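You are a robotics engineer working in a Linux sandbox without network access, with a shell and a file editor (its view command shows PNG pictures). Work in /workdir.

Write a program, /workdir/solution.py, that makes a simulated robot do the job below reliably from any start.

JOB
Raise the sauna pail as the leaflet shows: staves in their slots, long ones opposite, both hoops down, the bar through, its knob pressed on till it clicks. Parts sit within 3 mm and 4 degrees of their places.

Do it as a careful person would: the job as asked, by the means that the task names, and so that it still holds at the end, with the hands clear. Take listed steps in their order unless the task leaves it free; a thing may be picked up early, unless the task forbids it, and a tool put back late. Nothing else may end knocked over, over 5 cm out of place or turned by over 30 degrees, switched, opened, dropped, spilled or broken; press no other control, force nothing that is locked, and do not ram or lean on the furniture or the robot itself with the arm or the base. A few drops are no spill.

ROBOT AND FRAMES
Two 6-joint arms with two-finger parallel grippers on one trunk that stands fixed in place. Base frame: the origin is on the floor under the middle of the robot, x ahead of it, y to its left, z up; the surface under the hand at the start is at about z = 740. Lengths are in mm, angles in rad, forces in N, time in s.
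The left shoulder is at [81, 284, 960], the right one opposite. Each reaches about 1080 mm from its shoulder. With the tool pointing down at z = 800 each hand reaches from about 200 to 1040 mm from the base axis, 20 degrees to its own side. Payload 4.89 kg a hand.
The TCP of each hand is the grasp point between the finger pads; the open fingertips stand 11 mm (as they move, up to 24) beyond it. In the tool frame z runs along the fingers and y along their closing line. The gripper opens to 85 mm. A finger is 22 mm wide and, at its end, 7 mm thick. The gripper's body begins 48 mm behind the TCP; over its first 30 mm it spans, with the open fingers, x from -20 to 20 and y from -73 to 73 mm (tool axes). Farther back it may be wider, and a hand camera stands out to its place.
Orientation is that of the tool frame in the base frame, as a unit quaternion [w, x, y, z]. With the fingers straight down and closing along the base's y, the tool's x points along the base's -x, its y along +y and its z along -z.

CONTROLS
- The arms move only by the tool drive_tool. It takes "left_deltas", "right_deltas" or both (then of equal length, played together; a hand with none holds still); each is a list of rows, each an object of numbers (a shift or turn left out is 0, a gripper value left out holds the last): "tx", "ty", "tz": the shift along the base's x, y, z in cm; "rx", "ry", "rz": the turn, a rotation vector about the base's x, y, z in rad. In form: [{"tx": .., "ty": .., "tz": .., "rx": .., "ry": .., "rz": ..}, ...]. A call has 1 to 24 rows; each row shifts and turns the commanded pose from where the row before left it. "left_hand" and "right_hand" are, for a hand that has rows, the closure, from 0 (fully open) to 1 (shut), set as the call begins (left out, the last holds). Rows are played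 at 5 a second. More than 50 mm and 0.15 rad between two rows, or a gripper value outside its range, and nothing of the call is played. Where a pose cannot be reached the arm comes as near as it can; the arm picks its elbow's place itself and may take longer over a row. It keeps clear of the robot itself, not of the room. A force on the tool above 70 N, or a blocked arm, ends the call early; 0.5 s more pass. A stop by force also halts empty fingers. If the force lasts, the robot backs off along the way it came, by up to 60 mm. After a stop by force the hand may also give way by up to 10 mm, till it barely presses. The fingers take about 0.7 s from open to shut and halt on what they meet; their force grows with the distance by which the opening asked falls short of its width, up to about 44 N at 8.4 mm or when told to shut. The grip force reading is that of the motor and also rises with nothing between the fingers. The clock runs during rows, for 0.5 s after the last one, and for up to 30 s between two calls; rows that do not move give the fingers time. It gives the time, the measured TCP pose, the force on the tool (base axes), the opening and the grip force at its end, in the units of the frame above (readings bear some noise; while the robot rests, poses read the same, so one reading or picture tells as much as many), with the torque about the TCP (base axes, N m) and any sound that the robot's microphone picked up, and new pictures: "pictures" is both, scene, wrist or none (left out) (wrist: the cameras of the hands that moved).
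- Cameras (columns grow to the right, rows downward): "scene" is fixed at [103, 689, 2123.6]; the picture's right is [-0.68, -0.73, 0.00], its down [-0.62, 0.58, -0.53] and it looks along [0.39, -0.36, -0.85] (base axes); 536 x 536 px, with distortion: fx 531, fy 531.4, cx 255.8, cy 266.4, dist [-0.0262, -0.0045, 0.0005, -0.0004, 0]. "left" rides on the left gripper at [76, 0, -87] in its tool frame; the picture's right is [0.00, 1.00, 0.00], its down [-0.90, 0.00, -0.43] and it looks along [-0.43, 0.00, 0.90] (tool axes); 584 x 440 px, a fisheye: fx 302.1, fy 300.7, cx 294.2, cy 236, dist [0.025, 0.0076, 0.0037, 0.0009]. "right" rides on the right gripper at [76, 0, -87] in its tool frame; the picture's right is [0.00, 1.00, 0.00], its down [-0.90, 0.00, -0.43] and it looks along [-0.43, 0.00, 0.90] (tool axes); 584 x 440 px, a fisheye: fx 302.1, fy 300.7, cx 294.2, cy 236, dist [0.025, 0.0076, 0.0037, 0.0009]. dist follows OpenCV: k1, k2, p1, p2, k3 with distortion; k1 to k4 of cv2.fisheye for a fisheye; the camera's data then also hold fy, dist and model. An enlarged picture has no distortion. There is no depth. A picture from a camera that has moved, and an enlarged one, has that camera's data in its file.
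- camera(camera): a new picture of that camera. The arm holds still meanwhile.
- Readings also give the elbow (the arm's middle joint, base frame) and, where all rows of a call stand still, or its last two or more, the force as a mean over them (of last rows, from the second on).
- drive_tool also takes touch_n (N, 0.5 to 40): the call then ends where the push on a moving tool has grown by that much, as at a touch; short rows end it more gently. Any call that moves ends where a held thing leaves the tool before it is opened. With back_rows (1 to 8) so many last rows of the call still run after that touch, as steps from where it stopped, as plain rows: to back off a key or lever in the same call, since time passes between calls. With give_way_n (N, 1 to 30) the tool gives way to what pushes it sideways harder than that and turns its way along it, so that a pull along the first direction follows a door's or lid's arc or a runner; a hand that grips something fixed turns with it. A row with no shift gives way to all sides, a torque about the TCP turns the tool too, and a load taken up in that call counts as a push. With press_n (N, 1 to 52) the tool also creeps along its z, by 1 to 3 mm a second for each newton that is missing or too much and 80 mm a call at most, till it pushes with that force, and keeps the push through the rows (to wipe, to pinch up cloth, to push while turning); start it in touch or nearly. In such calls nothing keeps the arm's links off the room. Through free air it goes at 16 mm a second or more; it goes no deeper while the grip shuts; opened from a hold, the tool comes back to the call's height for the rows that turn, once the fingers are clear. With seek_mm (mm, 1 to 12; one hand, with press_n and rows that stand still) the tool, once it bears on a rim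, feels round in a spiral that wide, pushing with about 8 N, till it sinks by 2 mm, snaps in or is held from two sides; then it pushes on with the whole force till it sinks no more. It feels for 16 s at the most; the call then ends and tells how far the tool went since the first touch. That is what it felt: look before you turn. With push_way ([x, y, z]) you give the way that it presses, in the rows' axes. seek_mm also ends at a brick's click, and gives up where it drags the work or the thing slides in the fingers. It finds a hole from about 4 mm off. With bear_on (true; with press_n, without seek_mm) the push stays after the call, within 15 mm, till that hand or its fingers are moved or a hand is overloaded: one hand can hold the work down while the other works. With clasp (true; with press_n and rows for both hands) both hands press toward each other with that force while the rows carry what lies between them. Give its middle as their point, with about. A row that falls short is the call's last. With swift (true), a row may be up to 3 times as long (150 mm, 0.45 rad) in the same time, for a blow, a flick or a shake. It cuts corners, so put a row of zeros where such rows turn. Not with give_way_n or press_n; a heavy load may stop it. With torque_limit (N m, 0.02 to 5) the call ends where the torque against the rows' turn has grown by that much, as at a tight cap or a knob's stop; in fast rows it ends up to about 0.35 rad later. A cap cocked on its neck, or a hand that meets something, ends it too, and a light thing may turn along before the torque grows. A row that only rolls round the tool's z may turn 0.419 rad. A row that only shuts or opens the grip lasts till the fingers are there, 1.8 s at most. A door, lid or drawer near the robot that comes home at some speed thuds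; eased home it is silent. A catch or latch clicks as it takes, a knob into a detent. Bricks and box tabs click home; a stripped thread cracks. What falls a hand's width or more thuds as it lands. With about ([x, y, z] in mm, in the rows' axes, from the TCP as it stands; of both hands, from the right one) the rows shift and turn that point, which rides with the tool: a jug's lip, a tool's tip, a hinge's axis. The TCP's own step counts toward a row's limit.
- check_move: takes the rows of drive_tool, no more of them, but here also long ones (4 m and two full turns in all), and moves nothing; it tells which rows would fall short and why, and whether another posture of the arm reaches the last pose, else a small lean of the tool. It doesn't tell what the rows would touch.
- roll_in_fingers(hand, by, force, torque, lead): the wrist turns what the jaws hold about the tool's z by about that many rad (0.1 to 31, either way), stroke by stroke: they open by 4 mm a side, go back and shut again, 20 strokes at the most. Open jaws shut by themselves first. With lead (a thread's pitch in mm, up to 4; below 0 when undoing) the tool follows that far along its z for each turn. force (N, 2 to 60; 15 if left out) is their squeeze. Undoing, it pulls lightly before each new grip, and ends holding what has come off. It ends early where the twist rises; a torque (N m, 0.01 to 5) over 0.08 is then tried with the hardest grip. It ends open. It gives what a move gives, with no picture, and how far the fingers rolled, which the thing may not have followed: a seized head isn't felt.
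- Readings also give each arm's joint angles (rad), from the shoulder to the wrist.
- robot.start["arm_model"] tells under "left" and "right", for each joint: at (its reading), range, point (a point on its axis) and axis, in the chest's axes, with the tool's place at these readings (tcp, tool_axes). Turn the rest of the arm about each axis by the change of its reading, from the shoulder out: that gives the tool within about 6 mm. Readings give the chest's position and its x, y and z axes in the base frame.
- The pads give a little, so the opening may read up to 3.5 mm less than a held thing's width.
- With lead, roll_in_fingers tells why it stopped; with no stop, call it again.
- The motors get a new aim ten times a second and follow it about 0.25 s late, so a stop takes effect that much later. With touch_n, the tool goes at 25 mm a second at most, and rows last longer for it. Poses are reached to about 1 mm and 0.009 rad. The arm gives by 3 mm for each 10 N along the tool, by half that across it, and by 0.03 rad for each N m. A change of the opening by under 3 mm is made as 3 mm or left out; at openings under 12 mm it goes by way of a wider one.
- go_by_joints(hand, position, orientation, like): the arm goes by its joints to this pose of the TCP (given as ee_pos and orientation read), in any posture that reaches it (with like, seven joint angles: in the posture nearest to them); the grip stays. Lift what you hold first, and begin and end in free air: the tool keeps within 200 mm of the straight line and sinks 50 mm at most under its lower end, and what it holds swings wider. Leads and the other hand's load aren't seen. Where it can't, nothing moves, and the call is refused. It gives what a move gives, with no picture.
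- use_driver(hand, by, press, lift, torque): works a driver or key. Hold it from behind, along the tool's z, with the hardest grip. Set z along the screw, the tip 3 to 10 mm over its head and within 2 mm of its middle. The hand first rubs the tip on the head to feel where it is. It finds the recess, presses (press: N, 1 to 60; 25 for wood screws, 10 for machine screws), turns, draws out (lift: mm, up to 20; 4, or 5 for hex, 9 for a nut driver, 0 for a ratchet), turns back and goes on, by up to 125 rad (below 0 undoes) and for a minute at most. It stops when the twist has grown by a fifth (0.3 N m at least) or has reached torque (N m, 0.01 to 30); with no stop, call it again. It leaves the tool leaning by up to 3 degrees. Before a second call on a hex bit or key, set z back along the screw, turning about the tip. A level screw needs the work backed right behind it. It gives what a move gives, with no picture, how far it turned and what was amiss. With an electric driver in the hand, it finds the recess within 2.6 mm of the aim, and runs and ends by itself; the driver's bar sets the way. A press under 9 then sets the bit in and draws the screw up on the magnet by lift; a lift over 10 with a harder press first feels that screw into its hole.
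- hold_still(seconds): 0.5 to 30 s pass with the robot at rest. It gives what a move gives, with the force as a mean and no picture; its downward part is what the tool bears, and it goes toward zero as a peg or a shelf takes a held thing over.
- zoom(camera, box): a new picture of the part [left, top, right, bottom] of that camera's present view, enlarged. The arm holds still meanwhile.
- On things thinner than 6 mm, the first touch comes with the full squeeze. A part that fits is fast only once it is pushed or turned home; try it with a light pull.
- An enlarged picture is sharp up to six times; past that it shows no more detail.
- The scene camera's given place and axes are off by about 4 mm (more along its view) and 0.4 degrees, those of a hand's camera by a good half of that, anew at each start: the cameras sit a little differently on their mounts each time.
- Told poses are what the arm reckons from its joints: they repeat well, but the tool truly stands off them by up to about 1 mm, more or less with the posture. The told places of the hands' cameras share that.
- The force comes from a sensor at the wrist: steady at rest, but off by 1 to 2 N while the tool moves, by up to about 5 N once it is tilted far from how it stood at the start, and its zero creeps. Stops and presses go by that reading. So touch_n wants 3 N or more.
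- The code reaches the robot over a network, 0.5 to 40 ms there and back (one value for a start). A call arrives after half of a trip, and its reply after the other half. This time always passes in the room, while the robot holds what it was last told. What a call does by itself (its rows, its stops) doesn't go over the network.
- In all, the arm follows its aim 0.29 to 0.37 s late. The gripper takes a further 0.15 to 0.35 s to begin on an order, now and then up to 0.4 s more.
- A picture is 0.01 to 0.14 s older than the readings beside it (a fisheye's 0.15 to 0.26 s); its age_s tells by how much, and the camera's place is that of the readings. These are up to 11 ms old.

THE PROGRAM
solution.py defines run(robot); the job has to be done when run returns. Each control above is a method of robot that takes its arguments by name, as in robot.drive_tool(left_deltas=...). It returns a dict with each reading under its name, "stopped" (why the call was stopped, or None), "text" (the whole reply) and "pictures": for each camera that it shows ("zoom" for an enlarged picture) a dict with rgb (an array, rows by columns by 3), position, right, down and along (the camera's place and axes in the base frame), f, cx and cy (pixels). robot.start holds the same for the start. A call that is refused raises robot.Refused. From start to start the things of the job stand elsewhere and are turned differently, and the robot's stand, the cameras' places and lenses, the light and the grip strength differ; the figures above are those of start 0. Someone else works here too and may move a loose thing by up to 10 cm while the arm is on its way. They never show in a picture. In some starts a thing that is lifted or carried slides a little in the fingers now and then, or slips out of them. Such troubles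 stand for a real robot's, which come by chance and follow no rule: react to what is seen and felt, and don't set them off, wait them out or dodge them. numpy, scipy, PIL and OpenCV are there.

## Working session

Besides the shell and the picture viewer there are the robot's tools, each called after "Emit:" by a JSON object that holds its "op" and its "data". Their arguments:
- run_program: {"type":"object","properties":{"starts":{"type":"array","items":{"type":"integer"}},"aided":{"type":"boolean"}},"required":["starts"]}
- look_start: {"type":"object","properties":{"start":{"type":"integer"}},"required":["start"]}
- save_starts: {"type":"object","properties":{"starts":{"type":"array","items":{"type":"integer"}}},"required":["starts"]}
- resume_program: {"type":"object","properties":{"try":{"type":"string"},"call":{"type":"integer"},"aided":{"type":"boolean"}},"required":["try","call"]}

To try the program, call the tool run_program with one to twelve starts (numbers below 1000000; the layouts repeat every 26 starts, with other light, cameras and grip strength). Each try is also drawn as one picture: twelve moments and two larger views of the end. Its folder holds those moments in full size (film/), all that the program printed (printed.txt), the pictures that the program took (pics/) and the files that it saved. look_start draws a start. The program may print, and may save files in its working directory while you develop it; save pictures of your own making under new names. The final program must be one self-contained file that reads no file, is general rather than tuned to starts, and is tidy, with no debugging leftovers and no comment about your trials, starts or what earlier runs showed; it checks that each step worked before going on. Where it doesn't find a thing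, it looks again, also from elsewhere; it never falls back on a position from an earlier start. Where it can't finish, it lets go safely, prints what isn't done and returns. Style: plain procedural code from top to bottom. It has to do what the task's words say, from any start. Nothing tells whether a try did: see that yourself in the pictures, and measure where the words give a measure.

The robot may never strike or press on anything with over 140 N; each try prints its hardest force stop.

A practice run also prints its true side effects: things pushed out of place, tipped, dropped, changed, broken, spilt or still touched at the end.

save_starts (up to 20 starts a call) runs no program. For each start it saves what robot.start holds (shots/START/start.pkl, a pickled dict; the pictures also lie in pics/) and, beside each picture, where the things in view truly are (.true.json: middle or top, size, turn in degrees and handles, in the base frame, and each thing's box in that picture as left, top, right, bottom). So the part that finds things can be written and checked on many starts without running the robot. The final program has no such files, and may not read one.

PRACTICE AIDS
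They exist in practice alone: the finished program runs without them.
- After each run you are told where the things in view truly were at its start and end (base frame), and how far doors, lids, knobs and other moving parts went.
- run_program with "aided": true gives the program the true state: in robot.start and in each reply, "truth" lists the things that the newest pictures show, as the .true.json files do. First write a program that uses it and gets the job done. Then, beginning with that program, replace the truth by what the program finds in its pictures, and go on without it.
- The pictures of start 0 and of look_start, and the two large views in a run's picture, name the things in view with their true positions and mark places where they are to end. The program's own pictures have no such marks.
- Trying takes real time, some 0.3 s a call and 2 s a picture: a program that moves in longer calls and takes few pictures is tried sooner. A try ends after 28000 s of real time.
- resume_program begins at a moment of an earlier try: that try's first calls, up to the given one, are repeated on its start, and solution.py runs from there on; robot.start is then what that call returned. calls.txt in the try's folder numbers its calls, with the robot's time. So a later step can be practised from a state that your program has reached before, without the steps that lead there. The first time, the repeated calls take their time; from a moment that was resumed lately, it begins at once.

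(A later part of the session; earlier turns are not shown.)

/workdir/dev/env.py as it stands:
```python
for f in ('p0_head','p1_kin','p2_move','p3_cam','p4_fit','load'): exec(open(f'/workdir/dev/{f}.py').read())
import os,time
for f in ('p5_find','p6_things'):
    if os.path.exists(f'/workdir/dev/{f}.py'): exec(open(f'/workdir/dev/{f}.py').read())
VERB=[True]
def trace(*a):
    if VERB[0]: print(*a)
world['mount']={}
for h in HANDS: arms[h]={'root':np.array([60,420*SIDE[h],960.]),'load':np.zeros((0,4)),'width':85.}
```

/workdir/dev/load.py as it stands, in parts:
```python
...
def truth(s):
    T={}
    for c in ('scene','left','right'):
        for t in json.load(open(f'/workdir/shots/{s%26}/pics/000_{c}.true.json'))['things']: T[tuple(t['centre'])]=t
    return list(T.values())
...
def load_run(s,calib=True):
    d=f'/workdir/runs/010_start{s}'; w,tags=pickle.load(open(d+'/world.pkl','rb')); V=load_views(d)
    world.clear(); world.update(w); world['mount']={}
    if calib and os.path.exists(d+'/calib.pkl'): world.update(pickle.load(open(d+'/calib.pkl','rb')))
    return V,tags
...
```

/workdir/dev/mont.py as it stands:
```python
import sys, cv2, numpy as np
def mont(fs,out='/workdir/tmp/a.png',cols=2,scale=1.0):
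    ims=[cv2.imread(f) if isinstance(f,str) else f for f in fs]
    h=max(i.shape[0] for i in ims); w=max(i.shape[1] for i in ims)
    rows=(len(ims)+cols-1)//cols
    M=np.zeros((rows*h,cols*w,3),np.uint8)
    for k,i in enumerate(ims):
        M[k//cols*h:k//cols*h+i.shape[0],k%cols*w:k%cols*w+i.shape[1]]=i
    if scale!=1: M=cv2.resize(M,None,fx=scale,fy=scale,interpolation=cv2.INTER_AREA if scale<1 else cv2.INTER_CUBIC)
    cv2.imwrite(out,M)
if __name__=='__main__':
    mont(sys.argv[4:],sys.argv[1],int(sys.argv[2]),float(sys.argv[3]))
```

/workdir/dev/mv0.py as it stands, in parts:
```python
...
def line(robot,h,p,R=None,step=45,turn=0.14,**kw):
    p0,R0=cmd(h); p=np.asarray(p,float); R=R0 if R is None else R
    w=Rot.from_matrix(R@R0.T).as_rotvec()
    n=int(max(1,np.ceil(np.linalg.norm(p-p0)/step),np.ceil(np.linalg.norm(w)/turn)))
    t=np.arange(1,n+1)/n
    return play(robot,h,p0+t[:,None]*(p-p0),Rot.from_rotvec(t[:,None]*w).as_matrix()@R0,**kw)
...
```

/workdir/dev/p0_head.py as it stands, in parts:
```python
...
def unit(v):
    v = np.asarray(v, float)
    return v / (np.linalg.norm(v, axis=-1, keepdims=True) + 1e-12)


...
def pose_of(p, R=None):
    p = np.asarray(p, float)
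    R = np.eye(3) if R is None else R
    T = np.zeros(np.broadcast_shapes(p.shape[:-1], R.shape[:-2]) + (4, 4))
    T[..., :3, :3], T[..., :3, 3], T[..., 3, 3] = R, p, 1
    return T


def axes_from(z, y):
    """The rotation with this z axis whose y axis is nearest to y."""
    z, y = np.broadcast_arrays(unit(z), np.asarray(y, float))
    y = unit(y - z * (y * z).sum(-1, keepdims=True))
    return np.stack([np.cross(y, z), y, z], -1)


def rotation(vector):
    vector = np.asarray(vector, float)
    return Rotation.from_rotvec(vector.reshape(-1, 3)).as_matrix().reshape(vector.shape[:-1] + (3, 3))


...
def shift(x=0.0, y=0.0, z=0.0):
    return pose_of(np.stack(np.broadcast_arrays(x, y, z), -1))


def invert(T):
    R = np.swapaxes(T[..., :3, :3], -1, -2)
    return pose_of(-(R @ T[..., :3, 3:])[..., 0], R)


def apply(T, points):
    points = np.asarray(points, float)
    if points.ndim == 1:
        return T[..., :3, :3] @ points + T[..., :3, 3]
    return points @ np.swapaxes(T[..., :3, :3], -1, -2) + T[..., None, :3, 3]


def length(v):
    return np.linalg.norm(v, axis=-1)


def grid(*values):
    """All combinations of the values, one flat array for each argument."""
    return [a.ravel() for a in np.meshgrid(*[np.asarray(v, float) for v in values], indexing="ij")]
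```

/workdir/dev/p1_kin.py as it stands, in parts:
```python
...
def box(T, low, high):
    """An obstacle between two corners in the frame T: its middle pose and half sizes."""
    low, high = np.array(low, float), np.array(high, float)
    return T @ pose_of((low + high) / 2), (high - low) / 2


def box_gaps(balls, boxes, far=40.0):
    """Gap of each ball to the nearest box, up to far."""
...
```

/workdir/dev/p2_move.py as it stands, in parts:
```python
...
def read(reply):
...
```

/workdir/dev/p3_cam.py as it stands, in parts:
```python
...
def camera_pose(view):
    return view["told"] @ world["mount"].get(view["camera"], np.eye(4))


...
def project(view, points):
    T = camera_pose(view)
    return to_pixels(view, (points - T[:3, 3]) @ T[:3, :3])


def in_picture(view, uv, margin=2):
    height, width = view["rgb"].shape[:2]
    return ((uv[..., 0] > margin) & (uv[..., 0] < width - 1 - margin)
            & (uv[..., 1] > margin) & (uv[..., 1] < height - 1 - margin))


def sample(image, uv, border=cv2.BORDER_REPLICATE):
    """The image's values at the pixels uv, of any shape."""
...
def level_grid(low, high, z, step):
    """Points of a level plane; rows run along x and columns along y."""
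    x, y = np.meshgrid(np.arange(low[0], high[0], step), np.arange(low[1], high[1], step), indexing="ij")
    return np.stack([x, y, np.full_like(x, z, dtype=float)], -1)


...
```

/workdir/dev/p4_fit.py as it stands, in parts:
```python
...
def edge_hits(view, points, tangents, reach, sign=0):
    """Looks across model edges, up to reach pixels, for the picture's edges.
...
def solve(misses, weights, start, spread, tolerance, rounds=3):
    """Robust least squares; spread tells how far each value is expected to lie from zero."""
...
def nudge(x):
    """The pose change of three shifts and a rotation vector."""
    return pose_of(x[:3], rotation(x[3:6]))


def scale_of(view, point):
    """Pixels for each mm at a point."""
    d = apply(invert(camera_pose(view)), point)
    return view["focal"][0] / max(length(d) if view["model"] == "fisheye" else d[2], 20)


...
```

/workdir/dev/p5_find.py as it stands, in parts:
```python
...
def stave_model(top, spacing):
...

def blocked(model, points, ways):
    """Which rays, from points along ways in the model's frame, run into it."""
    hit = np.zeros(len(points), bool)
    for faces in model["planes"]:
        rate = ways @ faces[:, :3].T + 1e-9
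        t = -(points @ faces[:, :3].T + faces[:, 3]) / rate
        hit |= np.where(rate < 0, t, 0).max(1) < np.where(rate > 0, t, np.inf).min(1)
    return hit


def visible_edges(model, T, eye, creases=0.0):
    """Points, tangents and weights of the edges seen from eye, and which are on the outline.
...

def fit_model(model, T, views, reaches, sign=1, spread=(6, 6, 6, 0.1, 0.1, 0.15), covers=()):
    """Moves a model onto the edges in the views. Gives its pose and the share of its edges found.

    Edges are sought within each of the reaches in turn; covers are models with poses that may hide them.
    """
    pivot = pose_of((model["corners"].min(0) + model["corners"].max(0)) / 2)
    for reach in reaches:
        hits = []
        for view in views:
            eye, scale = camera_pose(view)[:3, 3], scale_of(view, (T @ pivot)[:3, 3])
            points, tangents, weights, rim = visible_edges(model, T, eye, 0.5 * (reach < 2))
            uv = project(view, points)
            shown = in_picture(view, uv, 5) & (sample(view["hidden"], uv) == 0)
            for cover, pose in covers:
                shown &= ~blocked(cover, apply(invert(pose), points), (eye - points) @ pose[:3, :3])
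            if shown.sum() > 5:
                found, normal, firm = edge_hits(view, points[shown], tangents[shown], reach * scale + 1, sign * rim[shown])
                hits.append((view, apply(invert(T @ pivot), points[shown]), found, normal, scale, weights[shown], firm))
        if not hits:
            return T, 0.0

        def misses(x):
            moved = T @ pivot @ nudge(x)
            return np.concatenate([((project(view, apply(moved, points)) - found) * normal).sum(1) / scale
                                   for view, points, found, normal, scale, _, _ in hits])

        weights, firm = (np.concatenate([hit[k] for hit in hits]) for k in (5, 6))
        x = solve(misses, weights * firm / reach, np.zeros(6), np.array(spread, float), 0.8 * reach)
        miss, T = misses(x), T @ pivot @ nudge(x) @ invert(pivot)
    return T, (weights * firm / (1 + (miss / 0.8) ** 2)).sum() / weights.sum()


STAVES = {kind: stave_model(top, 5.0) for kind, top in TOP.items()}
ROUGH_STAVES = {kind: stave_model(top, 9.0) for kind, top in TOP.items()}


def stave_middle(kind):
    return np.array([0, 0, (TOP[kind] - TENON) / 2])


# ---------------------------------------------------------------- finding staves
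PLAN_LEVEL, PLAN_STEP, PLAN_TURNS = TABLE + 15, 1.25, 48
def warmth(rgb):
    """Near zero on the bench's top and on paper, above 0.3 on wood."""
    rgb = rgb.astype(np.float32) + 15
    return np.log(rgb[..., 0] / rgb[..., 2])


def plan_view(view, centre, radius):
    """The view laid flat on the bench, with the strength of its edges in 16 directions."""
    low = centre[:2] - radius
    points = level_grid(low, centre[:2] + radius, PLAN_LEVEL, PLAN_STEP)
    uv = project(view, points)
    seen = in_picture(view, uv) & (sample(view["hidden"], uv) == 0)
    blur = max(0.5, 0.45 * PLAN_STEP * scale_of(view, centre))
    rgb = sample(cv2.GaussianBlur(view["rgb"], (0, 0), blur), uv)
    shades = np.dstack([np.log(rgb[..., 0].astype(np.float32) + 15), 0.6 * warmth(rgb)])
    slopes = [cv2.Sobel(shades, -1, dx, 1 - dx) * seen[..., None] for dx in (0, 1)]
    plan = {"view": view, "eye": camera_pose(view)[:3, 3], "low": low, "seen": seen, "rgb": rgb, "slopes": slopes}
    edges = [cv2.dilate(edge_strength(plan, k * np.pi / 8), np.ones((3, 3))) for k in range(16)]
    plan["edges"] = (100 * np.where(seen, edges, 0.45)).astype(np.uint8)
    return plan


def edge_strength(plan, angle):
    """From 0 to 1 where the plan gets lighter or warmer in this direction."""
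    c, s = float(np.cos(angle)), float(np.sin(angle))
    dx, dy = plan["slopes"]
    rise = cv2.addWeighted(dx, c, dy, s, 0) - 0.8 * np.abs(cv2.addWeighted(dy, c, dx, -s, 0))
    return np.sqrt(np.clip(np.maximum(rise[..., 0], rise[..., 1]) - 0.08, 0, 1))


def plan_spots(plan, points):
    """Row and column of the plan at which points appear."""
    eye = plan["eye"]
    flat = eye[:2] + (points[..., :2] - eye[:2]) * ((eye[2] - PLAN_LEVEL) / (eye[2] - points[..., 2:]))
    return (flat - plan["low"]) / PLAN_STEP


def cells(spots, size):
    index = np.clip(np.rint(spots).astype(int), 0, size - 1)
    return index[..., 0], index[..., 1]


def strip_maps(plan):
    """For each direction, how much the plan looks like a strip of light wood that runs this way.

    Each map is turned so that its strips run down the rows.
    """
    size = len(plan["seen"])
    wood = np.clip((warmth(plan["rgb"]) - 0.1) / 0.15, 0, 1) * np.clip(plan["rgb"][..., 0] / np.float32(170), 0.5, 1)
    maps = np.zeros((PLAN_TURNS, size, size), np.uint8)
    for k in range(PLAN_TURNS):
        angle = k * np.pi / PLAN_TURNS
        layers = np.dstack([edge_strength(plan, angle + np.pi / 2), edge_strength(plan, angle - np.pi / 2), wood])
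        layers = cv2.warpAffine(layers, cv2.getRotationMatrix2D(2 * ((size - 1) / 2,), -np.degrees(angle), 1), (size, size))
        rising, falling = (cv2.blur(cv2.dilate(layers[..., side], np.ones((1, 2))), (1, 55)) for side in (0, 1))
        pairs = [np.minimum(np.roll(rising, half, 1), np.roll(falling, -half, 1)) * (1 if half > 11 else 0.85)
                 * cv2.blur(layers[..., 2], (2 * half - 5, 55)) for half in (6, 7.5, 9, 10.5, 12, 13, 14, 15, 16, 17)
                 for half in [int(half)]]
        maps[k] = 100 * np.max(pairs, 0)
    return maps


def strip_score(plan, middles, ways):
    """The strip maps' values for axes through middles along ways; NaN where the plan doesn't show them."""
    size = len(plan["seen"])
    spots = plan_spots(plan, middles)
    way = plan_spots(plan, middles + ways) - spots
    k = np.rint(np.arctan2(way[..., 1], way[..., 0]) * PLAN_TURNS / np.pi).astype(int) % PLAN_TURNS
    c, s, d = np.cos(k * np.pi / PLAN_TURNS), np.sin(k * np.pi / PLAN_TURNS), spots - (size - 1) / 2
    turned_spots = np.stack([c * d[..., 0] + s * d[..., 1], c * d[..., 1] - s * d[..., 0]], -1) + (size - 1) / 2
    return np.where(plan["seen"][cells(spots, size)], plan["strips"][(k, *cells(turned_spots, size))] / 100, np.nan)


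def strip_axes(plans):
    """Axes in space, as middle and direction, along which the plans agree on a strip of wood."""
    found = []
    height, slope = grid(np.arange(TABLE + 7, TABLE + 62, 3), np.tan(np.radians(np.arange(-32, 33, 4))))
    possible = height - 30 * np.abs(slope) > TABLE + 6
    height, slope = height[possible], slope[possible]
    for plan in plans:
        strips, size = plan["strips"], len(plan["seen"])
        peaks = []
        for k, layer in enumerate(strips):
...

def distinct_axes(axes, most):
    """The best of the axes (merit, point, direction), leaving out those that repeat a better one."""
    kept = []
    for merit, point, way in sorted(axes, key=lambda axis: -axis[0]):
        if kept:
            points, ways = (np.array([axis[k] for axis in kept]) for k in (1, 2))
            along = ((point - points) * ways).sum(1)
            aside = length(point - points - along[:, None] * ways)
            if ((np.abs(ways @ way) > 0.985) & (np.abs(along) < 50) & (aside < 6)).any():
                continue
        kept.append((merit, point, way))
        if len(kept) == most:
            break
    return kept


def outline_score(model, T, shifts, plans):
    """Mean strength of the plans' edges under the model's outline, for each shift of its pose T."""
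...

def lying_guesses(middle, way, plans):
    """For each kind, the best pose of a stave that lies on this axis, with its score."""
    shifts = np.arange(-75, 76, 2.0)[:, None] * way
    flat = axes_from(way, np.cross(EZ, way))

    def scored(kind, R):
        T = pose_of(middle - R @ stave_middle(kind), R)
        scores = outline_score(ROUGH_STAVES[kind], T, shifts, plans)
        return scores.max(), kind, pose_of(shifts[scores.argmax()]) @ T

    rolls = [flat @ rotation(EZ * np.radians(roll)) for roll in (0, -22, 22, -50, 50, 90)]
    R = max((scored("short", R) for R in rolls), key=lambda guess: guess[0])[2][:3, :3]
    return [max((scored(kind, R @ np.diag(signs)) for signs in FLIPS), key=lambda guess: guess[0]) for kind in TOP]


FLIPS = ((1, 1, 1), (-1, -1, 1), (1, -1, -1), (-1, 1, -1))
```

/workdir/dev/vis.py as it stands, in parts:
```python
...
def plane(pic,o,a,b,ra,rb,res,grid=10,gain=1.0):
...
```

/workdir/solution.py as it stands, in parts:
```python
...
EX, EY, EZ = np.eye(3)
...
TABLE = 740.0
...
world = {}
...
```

View /workdir/tmp/a.png

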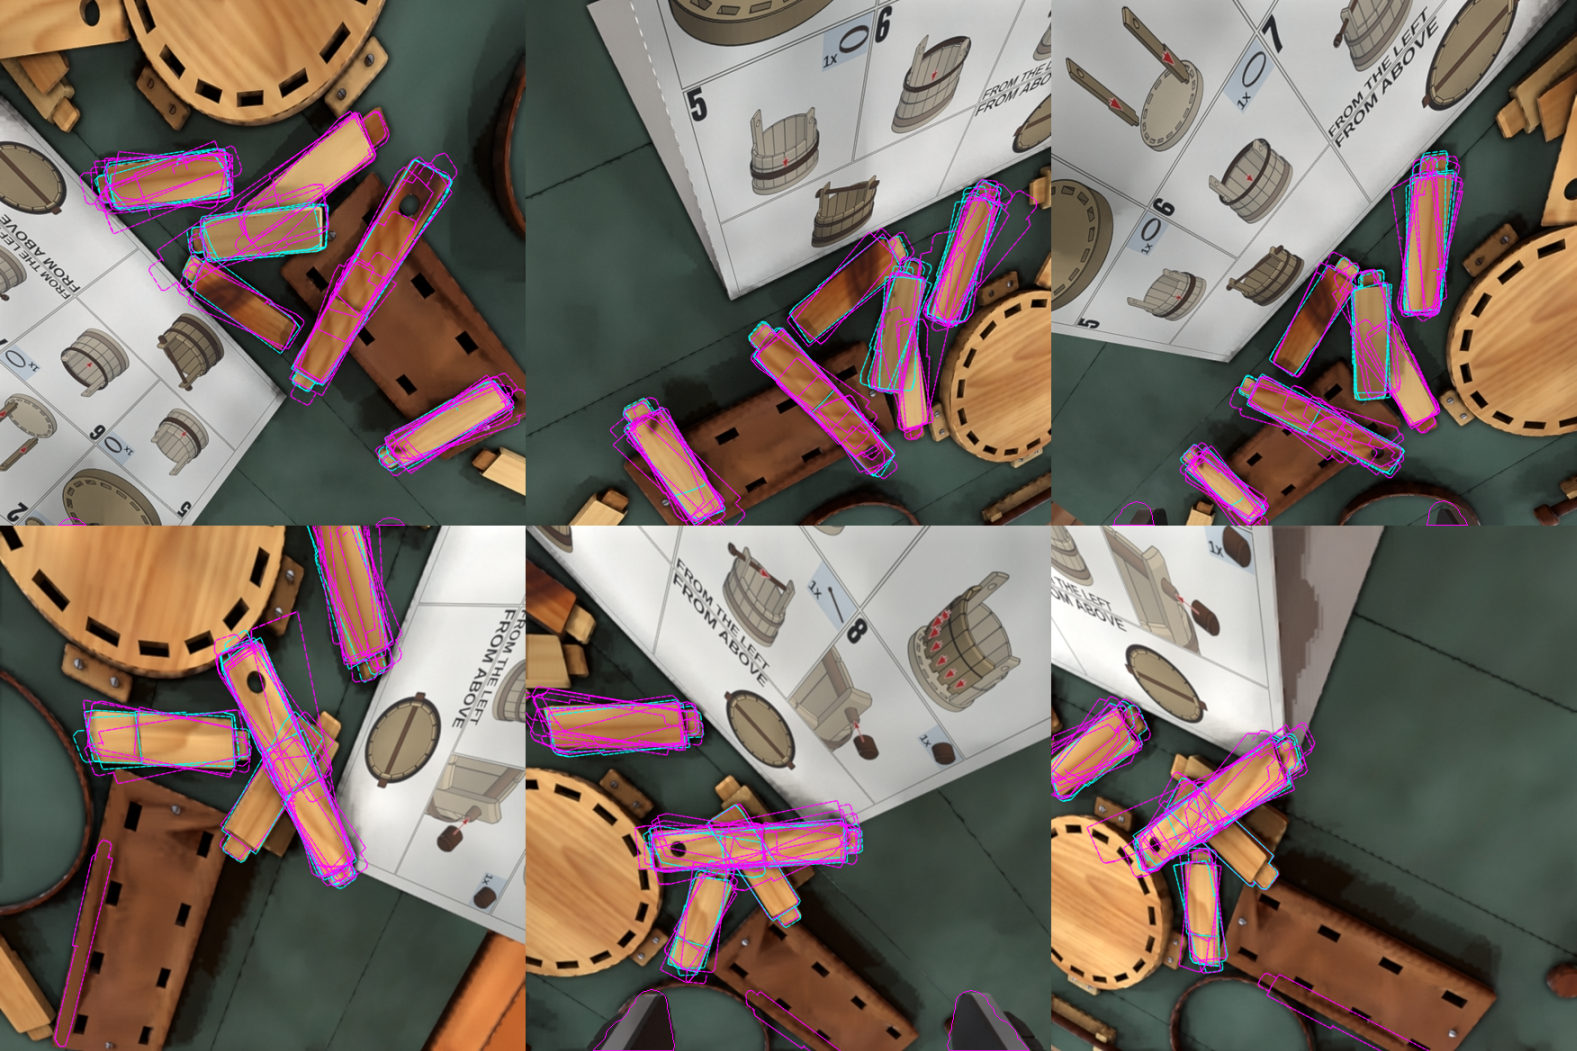

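```bash
cd /workdir/dev; python3 - <<'E'
s=open('p5_find.py').read()
a=s.index('def strip_maps'); b=s.index('def distinct_axes')
s=s[:a]+'''def strip_maps(plan):
    """For each direction, how much the plan looks like a strip of light wood that runs this way.

    Each map is turned so that its strips run down the rows, and has a quarter of the rows.
    """
    size = len(plan["seen"])
    wood = np.clip((warmth(plan["rgb"]) - 0.1) / 0.15, 0, 1) * np.clip(plan["rgb"][..., 0] / np.float32(170), 0.6, 1)
    maps = []
    for angle in np.arange(PLAN_TURNS) * np.pi / PLAN_TURNS:
        layers = np.dstack([edge_strength(plan, angle + np.pi / 2), edge_strength(plan, angle - np.pi / 2), wood])
        turn = cv2.getRotationMatrix2D(2 * ((size - 1) / 2,), -np.degrees(angle), 1)
        layers = cv2.dilate(cv2.warpAffine(layers, turn, (size, size)), np.ones((1, 2)))
        layers = cv2.blur(cv2.resize(layers, (size, size // 4), interpolation=cv2.INTER_AREA), (1, 13))
        maps.append(np.max([np.minimum(np.roll(layers[..., 0], half, 1), np.roll(layers[..., 1], -half, 1))
                            * cv2.blur(layers[..., 2], (2 * half - 5, 1)) * (1 if half > 11 else 0.8)
                            for half in range(5, 18)], 0))
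    return np.array(maps, np.float16)


def strip_score(plan, middles, ways):
    """The strip maps' values for axes through middles along ways; NaN where the plan doesn't show them."""
    size = len(plan["seen"])
    spots = plan_spots(plan, middles)
    way = plan_spots(plan, middles + ways) - spots
    k = np.rint(np.arctan2(way[..., 1], way[..., 0]) * PLAN_TURNS / np.pi).astype(int) % PLAN_TURNS
    c, s, d = np.cos(k * np.pi / PLAN_TURNS), np.sin(k * np.pi / PLAN_TURNS), spots - (size - 1) / 2
    rows, columns = cells(np.stack([c * d[..., 0] + s * d[..., 1], c * d[..., 1] - s * d[..., 0]], -1) + (size - 1) / 2, size)
    return np.where(plan["seen"][cells(spots, size)], plan["strips"][k, rows // 4, columns].astype(float), np.nan)


def strip_axes(plans):
    """Axes in space, as merit, point and direction, along which the plans agree on a strip of wood."""
    found = []
    height, slope = grid(np.arange(TABLE + 7, TABLE + 62, 3), np.tan(np.radians(np.arange(-32, 33, 4))))
    possible = height - 30 * np.abs(slope) > TABLE + 6
    height, slope = height[possible], slope[possible]
    for plan in plans:
        middle, peaks = (len(plan["seen"]) - 1) / 2, []
        strips = np.array([cv2.blur(layer.astype(np.float32), (3, 3)) for layer in plan["strips"]])
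        nearby = np.array([cv2.dilate(layer, np.ones((9, 7))) for layer in strips])
        for k, row, column in zip(*np.nonzero((strips == nearby) & (strips > 0.25))):
            R = rotation(EZ * k * np.pi / PLAN_TURNS)
            spot = R[:2, :2] @ [4 * row + 1.5 - middle, column - middle] + middle
            peaks.append((strips[k, row, column], np.append(plan["low"] + PLAN_STEP * spot, PLAN_LEVEL), R[:, 0]))
        for _, spot, way in distinct_axes(peaks, 0.94, 80):
            ray = (spot - plan["eye"]) / (PLAN_LEVEL - plan["eye"][2])
            middles = plan["eye"] + (height - plan["eye"][2])[:, None] * ray
            ways = unit(way + slope[:, None] * ray)
            trio = middles + np.array([-15, 0, 15])[:, None, None] * ways
            scores = np.array([strip_score(other, trio, ways).mean(0) for other in plans])
            count = np.isfinite(scores).sum(0)
            merit = np.nansum(scores, 0) / (count + 0.3) * (count > 1) - 0.001 * (height - TABLE) - 0.1 * np.abs(slope)
            best = merit.argmax()
            found.append((merit[best], middles[best], ways[best]))
    return distinct_axes([axis for axis in found if axis[0] > 0.22], 0.99, 90)


'''+s[b:]
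s=s.replace("def distinct_axes(axes, most):","def distinct_axes(axes, alike, most):").replace("> 0.985)","> alike)")
s=s.replace("    low = centre[:2] - radius\n    points = level_grid(low, centre[:2] + radius, PLAN_LEVEL, PLAN_STEP)","    low = np.round(centre[:2]) - 5 * (radius // 5)\n    points = level_grid(low, low + 10 * (radius // 5), PLAN_LEVEL, PLAN_STEP)")
s=s.replace('''def blocked(model, points, ways):
    """Which rays, from points along ways in the model's frame, run into it."""''','''def depth_in(model, T, points):
    """How deep points lie inside the model at pose T; negative outside."""
    local = apply(invert(T), points)
    return np.max([-(local @ faces[:, :3].T + faces[:, 3]).max(-1) for faces in model["planes"]], 0)


def blocked(model, points, ways, margin=0.0):
    """Which rays, from points along ways in the model's frame, come within the margin of it."""''')
s=s.replace("t = -(points @ faces[:, :3].T + faces[:, 3]) / rate","t = (margin - points @ faces[:, :3].T - faces[:, 3]) / rate")
s=s.replace("(eye - points) @ pose[:3, :3])","(eye - points) @ pose[:3, :3], 1.0)")
s=s.replace('''        hits = []
        for view in views:
            eye, scale''','''        hits, whole = [], 0.0
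        for view in views:
            eye, scale''')
s=s.replace('''            for cover, pose in covers:''','''            whole += 0.5 * weights[shown].sum() + 0.1 * weights.sum()
            for cover, pose in covers:''')
s=s.replace(".sum() / weights.sum()\n\n\nSTAVES",".sum() / (whole + 0.4 * weights.sum())\n\n\nSTAVES")
s=s.replace("\n\nFLIPS = ((1, 1, 1), (-1, -1, 1), (1, -1, -1), (-1, 1, -1))\n","")
s=s.replace("ROUGH_STAVES = {kind: stave_model(top, 9.0) for kind, top in TOP.items()}\n","ROUGH_STAVES = {kind: stave_model(top, 9.0) for kind, top in TOP.items()}\nFLIPS = ((1, 1, 1), (-1, -1, 1), (1, -1, -1), (-1, 1, -1))\n")
s+='''

def standing_guesses(plans):
    """Poses of staves that stand on end, with their scores."""
    size = len(plans[0]["seen"]) * PLAN_STEP
    feet = level_grid(plans[0]["low"], plans[0]["low"] + size, 0, 3.0).reshape(-1, 3)
    woods = [np.where(plan["seen"], warmth(plan["rgb"]) > 0.2, 0.6) for plan in plans]
    for z in TABLE + np.array([115, 95, 75, 55, 35]):
        spots = [cells(plan_spots(plan, feet + z * EZ), len(wood)) for plan, wood in zip(plans, woods)]
        feet = feet[np.mean([wood[spot] for wood, spot in zip(woods, spots)], 0) > 0.8]
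    guesses = []
    for turn, up, lift in itertools.product(np.arange(12) * np.pi / 12, (1, -1), (0, 7) if len(feet) else ()):
        R = rotation(EZ * turn) @ np.diag([1, up, up])
        for part in np.array_split(feet, len(feet) // 150 + 1):
            middle = part.mean(0)
            T = pose_of(middle + (TABLE + lift + (TENON + TOP["short"]) / 2) * EZ - R @ stave_middle("short"), R)
            scores = outline_score(ROUGH_STAVES["short"], T, part - middle, plans)
            guesses.append((scores.max(), "short", pose_of(part[scores.argmax()] - middle) @ T))
    return sorted((guess for guess in guesses if guess[0] > 0.55), key=lambda guess: -guess[0])[:12]


def stave_core(stave):
    """Points spread over the stave's middle plane."""
    return apply(stave["pose"], np.stack(grid([-1.5], [-11, 0, 11], np.arange(5, TOP[stave["kind"]] - 4, 7)), -1))


def stave_centre(stave):
    return apply(stave["pose"], stave_middle(stave["kind"]))


def clash(a, b):
    """Whether two staves would take up the same room."""
    return (length(stave_centre(a) - stave_centre(b)) < 190
            and (depth_in(STAVES[a["kind"]], a["pose"], stave_core(b)) > -1).sum() > 3)


def fitted_stave(kind, T, views, known):
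    """The stave that the views show near the pose T, with a grade from 0 to 1."""
    covers = [(STAVES[other["kind"]], other["pose"]) for other in known if length(stave_centre(other) - T[:3, 3]) < 260]
    T = fit_model(ROUGH_STAVES[kind], T, views, (4, 2.5), covers=covers)[0]
    T, grade = max((fit_model(STAVES[kind], T @ np.diag(signs + (1,)), views, (2.2, 1.5), covers=covers)
                    for signs in FLIPS[:2]), key=lambda fit: fit[1])
    stave = {"kind": kind, "pose": T}
    spots = [(view, project(view, stave_core(stave))) for view in views]
    colours = np.concatenate([sample(view["rgb"], uv)[in_picture(view, uv) & (sample(view["hidden"], uv) == 0)]
                              for view, uv in spots] + [np.zeros((1, 3))])
    wooden = np.clip(5 * (warmth(colours) > 0.15).mean() - 3.6, 0, 1) * np.clip(np.percentile(colours[:, 0], 80) / 60 - 1.3, 0, 1)
    sunk = TABLE - apply(T, STAVES[kind]["corners"])[:, 2].min()
    stave["grade"] = grade * wooden * np.clip(1.5 - sunk / 10, 0, 1)
    return stave


def find_staves(views, centre, radius):
    """The staves that the views show within the radius round centre."""
    plans = [plan_view(view, centre, radius + 55) for view in views]
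    for plan in plans:
        plan["strips"] = strip_maps(plan)
    staves, doubtful = [], []

    def weigh(guesses):
        fits = [fitted_stave(kind, T, views, []) for score, kind, T in guesses
                if score > max(0.55, max(guess[0] for guess in guesses) - 0.12)]
        for stave in sorted(fits, key=lambda fit: -fit["grade"]):
            if stave["grade"] > 0.68 and not any(clash(other, stave) for other in staves):
                staves.append(stave)
            else:
                doubtful.append(stave)

    def taken(point, way):
        return any(depth_in(STAVES[other["kind"]], other["pose"], point) > -8
                   and abs(way @ other["pose"][:3, 2]) > 0.85 for other in staves)

    for guess in standing_guesses(plans):
        if not taken(apply(guess[2], stave_middle("short")), EZ):
            weigh([guess])
    for _, point, way in strip_axes(plans):
        if not taken(point, way):
            weigh(lying_guesses(point, way, plans))
    for stave in sorted(doubtful, key=lambda fit: -fit["grade"]):
        if stave["grade"] > 0.25 and not any(clash(other, stave) for other in staves):
            stave = fitted_stave(stave["kind"], stave["pose"], views, staves)
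            if stave["grade"] > 0.38 and not any(clash(other, stave) for other in staves):
                staves.append(stave)
    return staves
'''
open('p5_find.py','w').write(s)
E
cat >> load.py <<'E'
def draw(im,v,model,T,col,cre=0):
    p,t,w,rim=visible_edges(model,T,camera_pose(v)[:3,3],cre)
    for a,b in zip(project(v,p-2*t),project(v,p+2*t)): cv2.line(im,tuple(np.clip(a*16,-1e5,1e5).astype(int)),tuple(np.clip(b*16,-1e5,1e5).astype(int)),col,1,cv2.LINE_AA,4)
def tiles(V,tags):
    G={}
    for v,g in zip(V,tags):
        if g[0]=='survey': G.setdefault(g[1:3],(g[3],[]))[1].append(v)
    return list(G.values())
E
cat > t_find.py <<'E'
exec(open('/workdir/dev/env.py').read())
for s in map(int,sys.argv[1:]):
    V,tags=load_run(s); t=time.time(); A=[]
    for k,(c,vs) in enumerate(tiles(V,tags)):
        for st in find_staves(vs,c,215): st['tile']=k; A.append(st)
    S=[]
    for st in sorted(A,key=lambda a:-a['grade']):
        if not any(clash(o,st) for o in S): S.append(st)
    pickle.dump((A,S),open(f'/workdir/tmp/found{s}.pkl','wb'))
    tr=truth(s); C=np.array([stave_centre(x) for x in S]); used=set(); err=[]; gr=[]; out=''
    for x in tr:
        d=length(C-x['centre']); k=d.argmin()
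        if d[k]<8 and S[k]['kind'] in x['name']: used.add(k); err.append(C[k]-x['centre']); gr.append(S[k]['grade'])
        else: out+=' MISS %s%s'%(x['name'][0],np.array(x['centre']).astype(int))
    for k,x in enumerate(S):
        if k not in used: out+=' FALSE %s%s %.2f t%d'%(x['kind'][0],C[k].astype(int),x['grade'],x['tile'])
    print(s,'%.0fs'%(time.time()-t),len(err),'mean',np.mean(err,0).round(1),'max',np.abs(err).max(0).round(1),'grades',np.sort(gr)[[0,1,2,7,-1]],out,flush=True)
E
python3 t_find.py 0 1 2 4 7 > ../tmp/o1 & python3 t_find.py 9 14 15 19 23 > ../tmp/o2; wait; cat ../tmp/o1 ../tmp/o2
```

```text
0 35s 15 mean [ 0.   0.4 -0. ] max [0.8 1.4 1.2] grades [0.59 0.64 0.64 0.7  0.75]  MISS l[ 666 -106  767] FALSE s[ 627 -110  760] 0.45 t7 FALSE s[461 378 747] 0.38 t0
1 38s 16 mean [0.  0.4 0.2] max [1.4 3.2 0.9] grades [0.56 0.69 0.7  0.71 0.75]  FALSE s[669  24 754] 0.52 t2 FALSE l[ 367 -654  748] 0.46 t1 FALSE l[740 107 758] 0.42 t0 FALSE l[ 413 -698  752] 0.42 t1 FALSE l[409 429 748] 0.40 t6 FALSE l[ 453 -717  755] 0.40 t1 FALSE s[ 545 -133  752] 0.40 t0 FALSE l[ 739 -472  760] 0.40 t1 FALSE l[ 770 -895  742] 0.39 t3 FALSE s[740 -62 809] 0.38 t2
2 36s 16 mean [ 0.7 -0.1  0.2] max [1.5 1.4 2.1] grades [0.6  0.61 0.65 0.67 0.8 ]  FALSE s[738 266 805] 0.45 t0 FALSE l[ 413 -588  748] 0.44 t1 FALSE l[ 740 -375  757] 0.42 t1 FALSE s[678 712 814] 0.40 t6 FALSE l[874 687 815] 0.38 t4
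4 37s 14 mean [-1.1 -0.6  0.8] max [2.2 1.8 2.8] grades [0.51 0.56 0.59 0.67 0.75]  MISS l[ 865 -209  747] MISS s[776 -85 747] FALSE l[458 135 770] 0.63 t7 FALSE s[ 866 -244  752] 0.57 t3 FALSE l[ 738 -273  758] 0.44 t7 FALSE l[ 825 -266  758] 0.41 t1 FALSE s[ 762 -661  742] 0.39 t3
7 37s 15 mean [-0.9  0.7  0.8] max [1.9 4.2 2.9] grades [0.52 0.58 0.59 0.65 0.79]  MISS s[879 -64 747] FALSE s[ 691 -320  763] 0.44 t3 FALSE l[ 741 -267  755] 0.42 t7 FALSE s[679 815 817] 0.42 t6 FALSE s[ 735 -271  790] 0.41 t7 FALSE s[799  43 809] 0.40 t2 FALSE s[758 132 796] 0.39 t2 FALSE l[ 823 -272  761] 0.39 t3
9 32s 15 mean [-0.2  0.1  0.3] max [1.7 1.1 1.8] grades [0.53 0.57 0.61 0.71 0.76]  MISS s[849 132 747] FALSE s[ 858 -711  748] 0.46 t3 FALSE l[ 468 -554  766] 0.42 t1 FALSE s[ 789 -341  755] 0.41 t7 FALSE l[ 458 -551  750] 0.41 t1 FALSE l[ 875 -272  758] 0.41 t5 FALSE s[724 767 817] 0.40 t6
14 39s 15 mean [ 0.4 -0.6  0.2] max [1.2 1.4 1.3] grades [0.51 0.52 0.59 0.64 0.7 ]  MISS l[901 444 747] FALSE s[868 452 749] 0.65 t6 FALSE l[ 740 -324  756] 0.46 t1 FALSE l[ 411 -562  749] 0.44 t1 FALSE l[826 257 756] 0.43 t0 FALSE l[ 824 -323  757] 0.41 t3 FALSE s[ 453 -324  753] 0.40 t7 FALSE s[741 221 757] 0.40 t0 FALSE l[676 735 826] 0.40 t6 FALSE s[821   6 801] 0.38 t2
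15 35s 15 mean [ 0.  -0.   1.2] max [1.4 2.2 3.7] grades [0.47 0.57 0.58 0.62 0.73]  MISS s[933  60 747] FALSE l[924 109 748] 0.55 t5 FALSE l[791 207 758] 0.41 t0 FALSE s[ 789 -387  755] 0.40 t7 FALSE l[583 -28 763] 0.40 t0 FALSE s[894 652 798] 0.39 t4 FALSE l[ 874 -371  762] 0.39 t3
19 35s 16 mean [-0.2  0.   0.2] max [0.9 0.9 1.4] grades [0.62 0.62 0.64 0.69 0.85]  FALSE s[ 873 -215  764] 0.45 t2 FALSE l[ 412 -665  748] 0.44 t1 FALSE l[ 827 -421  752] 0.43 t3 FALSE l[411 466 752] 0.42 t6 FALSE l[ 740 -422  755] 0.41 t1
23 37s 16 mean [0.3 0.7 1.8] max [1.9 2.4 6.3] grades [0.51 0.54 0.55 0.62 0.67] 
```

```bash
cd /workdir; cat >> dev/load.py <<'E'
def crop(v,c,items,r=80,size=380,cre=1):
    u=project(v,c); k=size/(2*r*scale_of(v,c)); w=dict(v)
    w['focal']=v['focal']*k; w['centre']=(v['centre']-u)*k+size/2
    im=cv2.warpAffine(v['rgb'][:,:,::-1],np.array([[k,0,size/2-k*u[0]],[0,k,size/2-k*u[1]]]),(size,size),flags=cv2.INTER_CUBIC)
    for m,T,col in items: draw(im,w,m,T,col,cre)
    return im
E
cat > tmp/m.py <<'E'
exec(open('/workdir/dev/env.py').read())
ims=[]
for s,c in ((23,(827,408,747)),(14,(901,444,747)),(0,(666,-106,767)),(4,(865,-209,747))):
    V,tags=load_run(s); A,S=pickle.load(open(f'tmp/found{s}.pkl','rb')); c=np.array(c,float)
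    st=min(S,key=lambda x:length(stave_centre(x)-c)); print(stave_centre(st),st['grade'],st['pose'][2,:3])
    for v in tiles(V,tags)[st['tile']][1]:
        ims.append(crop(v,c,[(STAVES[x['kind']],x['pose'],(255,255,0)) for x in S],r=80 if s==23 else 115,size=440))
mont(ims,cols=3)
E
python3 tmp/m.py
```

```text
[827.12 409.42 750.41] 0.6746364326677283 [-1.   -0.02  0.  ]
[868.66 452.8  749.41] 0.6489973601999686 [-1.    0.08  0.01]
[ 627.18 -110.12  760.04] 0.45311321516017355 [ 0.19 -0.98 -0.11]
[ 866.94 -244.43  752.21] 0.5717301886673563 [-0.99 -0.12 -0.03]
```

View /workdir/tmp/a.png

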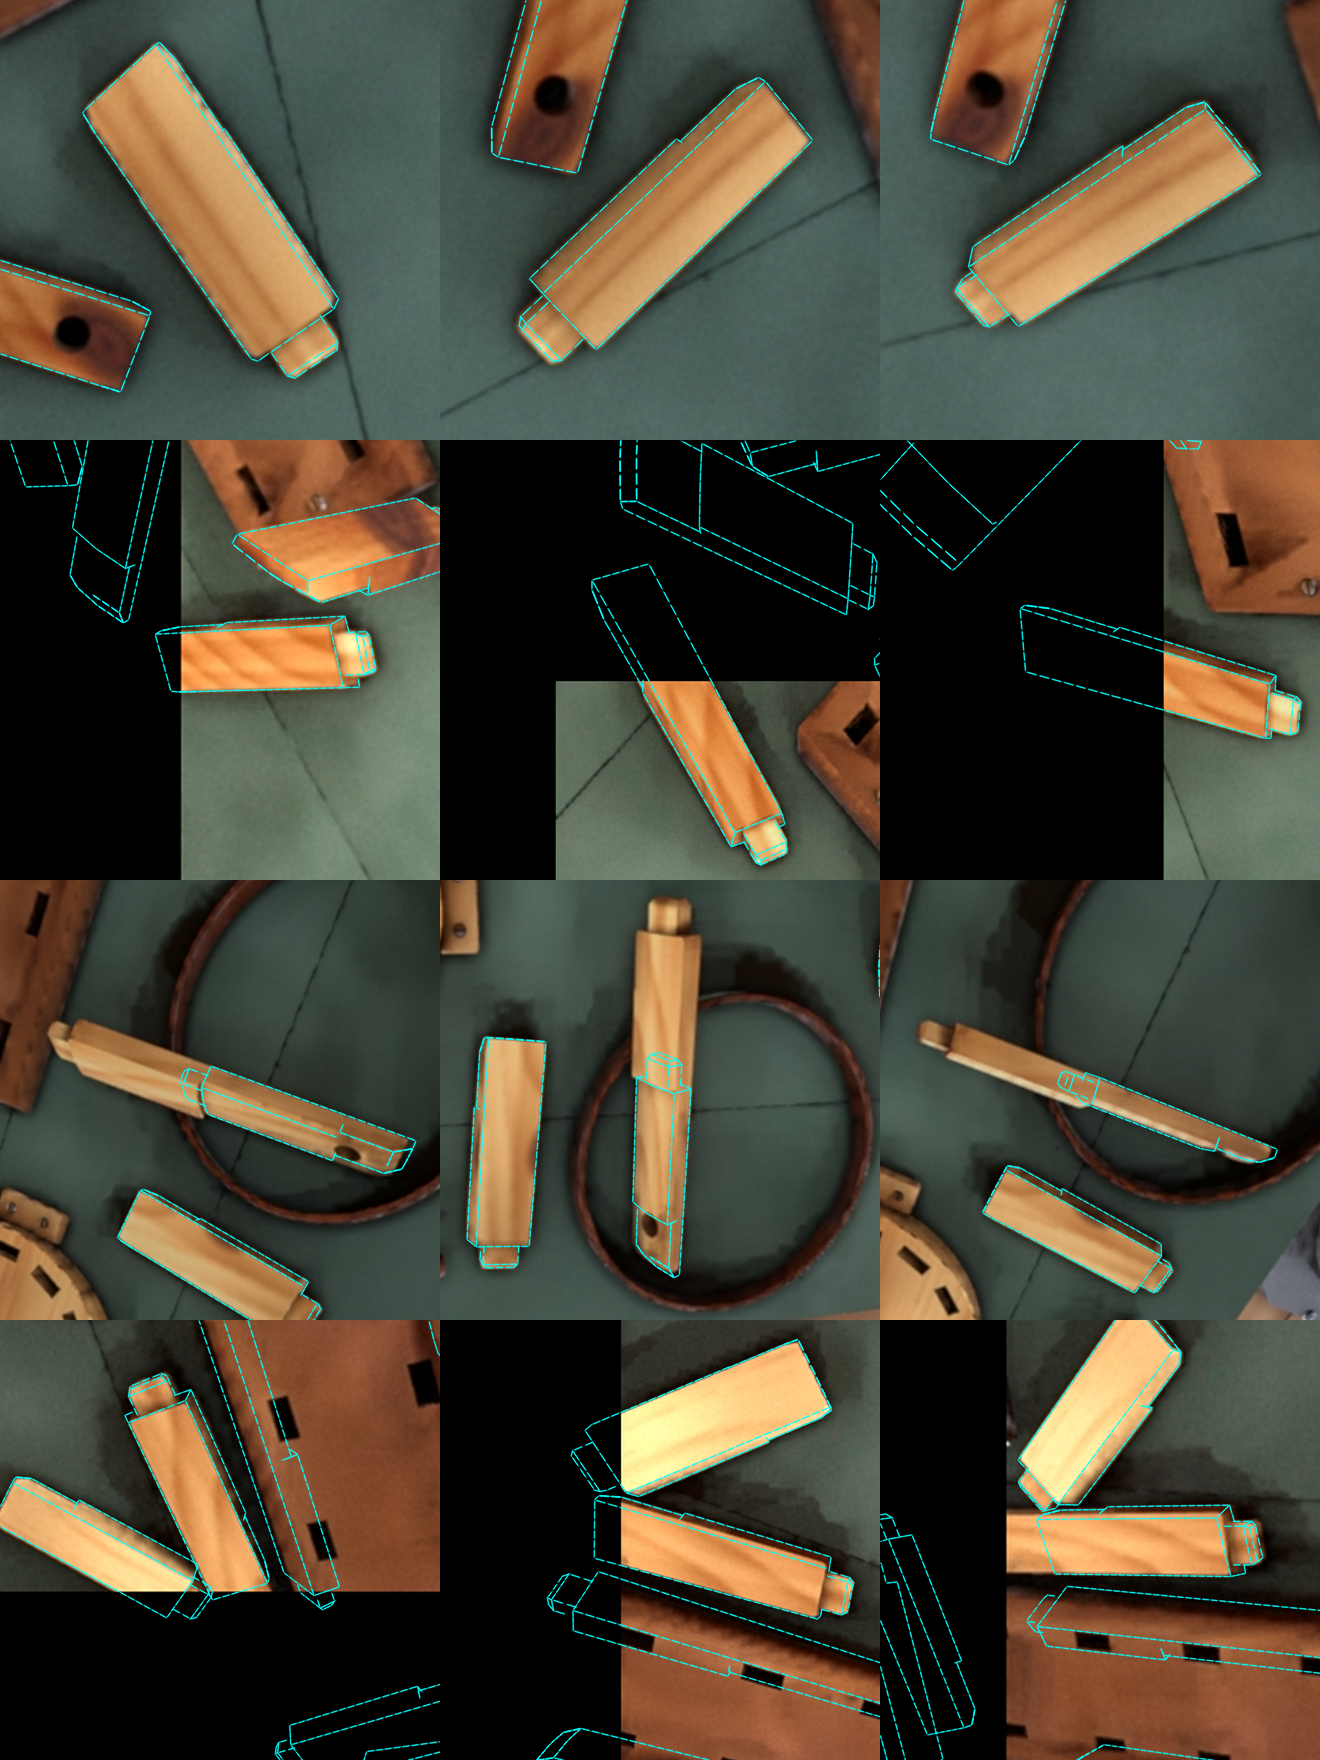

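```bash
cd /workdir/dev; python3 - <<'E'
s=open('p5_find.py').read()
a=s.index('def fit_model'); b=s.index('STAVES = {kind: stave_model(top, 5.0)')
s=s[:a]+'''def fit_model(model, T, views, reaches, sign=1, spread=(6, 6, 6, 0.1, 0.1, 0.15), covers=()):
    """Moves a model onto the edges in the views. Gives its pose and the share of its outline found.

    Edges are sought within each of the reaches in turn; covers are models with poses that may hide them.
    """
    pivot = pose_of((model["corners"].min(0) + model["corners"].max(0)) / 2)
    for reach in reaches:
        hits, unseen = [], 0.0
        for view in views:
            eye, scale = camera_pose(view)[:3, 3], scale_of(view, (T @ pivot)[:3, 3])
            points, tangents, weights, rim = visible_edges(model, T, eye, 0.5 * (reach < 2))
            uv = project(view, points)
            shown = in_picture(view, uv, 5) & (sample(view["hidden"], uv) == 0)
            for cover, pose in covers:
                shown &= ~blocked(cover, apply(invert(pose), points), (eye - points) @ pose[:3, :3], 1.0)
            unseen += weights[rim & ~shown].sum()
            if shown.sum() > 5:
                found, normal, firm = edge_hits(view, points[shown], tangents[shown], reach * scale + 1, sign * rim[shown])
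                local = apply(invert(T @ pivot), points[shown])
                hits.append((view, local, found, normal, scale, weights[shown], firm, rim[shown]))
        if not hits:
            return T, 0.0

        def misses(x):
            moved = T @ pivot @ nudge(x)
            return np.concatenate([((project(view, apply(moved, local)) - found) * normal).sum(1) / scale
                                   for view, local, found, normal, scale, *_ in hits])

        weights, firm, rim = (np.concatenate([hit[k] for hit in hits]) for k in (5, 6, 7))
        x = solve(misses, weights * firm / reach, np.zeros(6), np.array(spread, float), 0.8 * reach)
        miss, T = misses(x), T @ pivot @ nudge(x) @ invert(pivot)
    met = weights * firm / (1 + miss ** 2)
    missed = (weights - met) * np.where(rim, 1, 0.15)
    return T, met.sum() / (met.sum() + missed.sum() + 0.3 * unseen)


def showing(views, points, most=5):
    """The views that show most of these points, and from nearest."""
    shares = [in_picture(view, project(view, points), 5).mean() for view in views]
    order = sorted(range(len(views)), key=lambda k: length(camera_pose(views[k])[:3, 3] - points.mean(0)) / 400 - shares[k])
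    return [views[k] for k in order if shares[k] > 0.5][:most]


'''+s[b:]
a=s.index('def lying_guesses'); b=s.index('def standing_guesses')
s=s[:a]+'''def lying_guesses(middle, attitudes, plans):
    """For each kind, the best pose of a stave that lies through middle in one of the attitudes, with its score."""
    way = attitudes[0][:, 2]
    shifts = np.arange(-80, 81, 2.0)[:, None] * way

    def scored(kind, R):
        T = pose_of(middle - R @ stave_middle(kind), R)
        scores = outline_score(ROUGH_STAVES[kind], T, shifts, plans)
        return scores.max(), kind, pose_of(shifts[scores.argmax()]) @ T

    R = max((scored("short", R) for R in attitudes), key=lambda guess: guess[0])[2][:3, :3]
    return [max((scored(kind, R @ np.diag(signs)) for signs in FLIPS), key=lambda guess: guess[0]) for kind in TOP]


'''+s[b:]
a=s.index('def fitted_stave')
s=s[:a]+'''def fitted_stave(kind, T, views, known):
    """The stave that the views show near the pose T, with a grade from 0 to 1."""
    views = showing(views, apply(T, STAVES[kind]["corners"]))
    covers = [(STAVES[other["kind"]], other["pose"]) for other in known if length(stave_centre(other) - T[:3, 3]) < 260]
    T, grade = fit_model(ROUGH_STAVES[kind], T, views[:4], (4, 2.5), covers=covers)
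    if grade > 0.4:
        T, grade = max((fit_model(STAVES[kind], T @ np.diag(signs + (1,)), views, (2.2, 1.5), covers=covers)
                        for signs in FLIPS[:2]), key=lambda fit: fit[1])
    stave = {"kind": kind, "pose": T}
    spots = [(view, project(view, stave_core(stave))) for view in views]
    colours = np.concatenate([sample(view["rgb"], uv)[in_picture(view, uv) & (sample(view["hidden"], uv) == 0)]
                              for view, uv in spots] + [np.zeros((1, 3))])
    wooden = np.clip(5 * (warmth(colours) > 0.15).mean() - 3.6, 0, 1) * np.clip(np.percentile(colours[:, 0], 80) / 60 - 1.3, 0, 1)
    stave["grade"] = grade * wooden * (len(views) > 1) * has_room(stave)
    return stave


def has_room(stave):
    """Whether a stave can be there: on the bench and not inside anything fixed."""
    core = stave_core(stave)
    inside = box_gaps(np.hstack([core, np.zeros((len(core), 1))]), world["fixed"]) < -1
    on_bench = cv2.pointPolygonTest(world["bench"], tuple(map(float, core.mean(0)[:2])), False) >= 0
    return on_bench and inside.mean() < 0.15 and TABLE - 3 < core[:, 2].min() < TABLE + 60


def find_staves(views, centre, radius, more_views=()):
    """The staves that the views show within the radius round centre."""
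    plans = [plan_view(view, centre, radius + 55) for view in views]
    for plan in plans:
        plan["strips"] = strip_maps(plan)
    staves, doubtful = [], []

    def best_fit(guesses):
        least = max(0.55, max(guess[0] for guess in guesses) - 0.12)
        fits = [fitted_stave(kind, T, [*views, *more_views], []) for score, kind, T in guesses
                if score >= least and has_room({"kind": kind, "pose": shift(z=3) @ T})]
        return max(fits + [{"grade": 0}], key=lambda fit: fit["grade"])

    def weigh(guesses):
        stave = best_fit(guesses)
        if 0.35 < stave["grade"] < 0.85:
            again = lying_guesses(stave_centre(stave), [stave["pose"][:3, :3]], plans)
            stave = max(stave, best_fit(again), key=lambda fit: fit["grade"])
        (staves if stave["grade"] > 0.75 and not any(clash(other, stave) for other in staves) else doubtful).append(stave)

    def taken(point, way):
        return any(depth_in(STAVES[other["kind"]], other["pose"], point) > -10
                   and abs(way @ other["pose"][:3, 2]) > 0.85 for other in staves)

    for guess in standing_guesses(plans):
        if not taken(apply(guess[2], stave_middle("short")), EZ):
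            weigh([guess])
    rolls = rotation(np.radians([0, -22, 22, -50, 50, -75, 75, 90])[:, None] * EZ)
    for _, point, way in strip_axes(plans):
        if not taken(point, way):
            weigh(lying_guesses(point, axes_from(way, np.cross(EZ, way)) @ rolls, plans))
    for stave in sorted(doubtful, key=lambda fit: -fit["grade"]):
        if stave["grade"] > 0.35 and not any(clash(other, stave) for other in staves):
            stave = fitted_stave(stave["kind"], stave["pose"], [*views, *more_views], staves)
            if stave["grade"] > 0.5 and not any(clash(other, stave) for other in staves):
                staves.append(stave)
    return staves
'''
open('p5_find.py','w').write(s)
s=open('t_find.py').read()
s=s.replace("t=time.time(); A=[]","""t=time.time(); A=[]; B=world['base']
    world['fixed']=[box(B,(25,y-130,-40),(125,y+130,-2)) for y in (-290,290)]+[box(B,(-70,-70,-40),(70,70,0))]
    world['bench']=(B[:2,3]+np.array([(-290,-650),(480,-650),(480,650),(-290,650)])).astype(np.float32)""")
s=s.replace("find_staves(vs,c,215)","find_staves(vs,c,215,[v for v in V[:24] if not any(v is w for w in vs)])")
open('t_find.py','w').write(s)
E
python3 t_find.py 0 1 2 4 7 > ../tmp/o1 & python3 t_find.py 9 14 15 19 23 > ../tmp/o2; wait; cat ../tmp/o1 ../tmp/o2
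```

```text
0 32s 16 mean [-0.2  0.4 -0. ] max [1.  1.2 0.9] grades [0.7  0.7  0.71 0.76 0.85]  FALSE s[598 110 756] 0.51 t7
1 38s 16 mean [0.  0.5 0.4] max [1.5 2.3 2.2] grades [0.63 0.68 0.72 0.77 0.84] 
2 34s 16 mean [ 0.8 -0.   0.1] max [1.4 0.9 2.4] grades [0.68 0.69 0.7  0.76 0.85] 
4 32s 15 mean [-1.1 -0.4  0.9] max [2.  1.4 2.3] grades [0.64 0.65 0.66 0.7  0.79]  MISS s[776 -85 747]
7 33s 15 mean [-1.   0.4  0.4] max [1.7 0.9 1.3] grades [0.65 0.7  0.73 0.75 0.85]  MISS s[879 -64 747]
9 31s 15 mean [-0.4  0.3  0.7] max [1.8 1.  1.9] grades [0.63 0.67 0.68 0.75 0.8 ]  MISS s[849 132 747]
14 39s 16 mean [ 0.3 -0.6  0.4] max [0.8 1.2 1.7] grades [0.62 0.71 0.71 0.73 0.79]  FALSE s[545  14 751] 0.53 t0
15 37s 16 mean [ 0.1 -0.1  1. ] max [1.6 1.7 3.3] grades [0.53 0.55 0.62 0.7  0.82] 
19 31s 16 mean [-0.2 -0.2  0.4] max [0.7 1.1 1.2] grades [0.64 0.67 0.71 0.75 0.85] 
23 32s 16 mean [0.4 0.6 1.5] max [2.1 2.  3.8] grades [0.58 0.59 0.64 0.7  0.79] 
```

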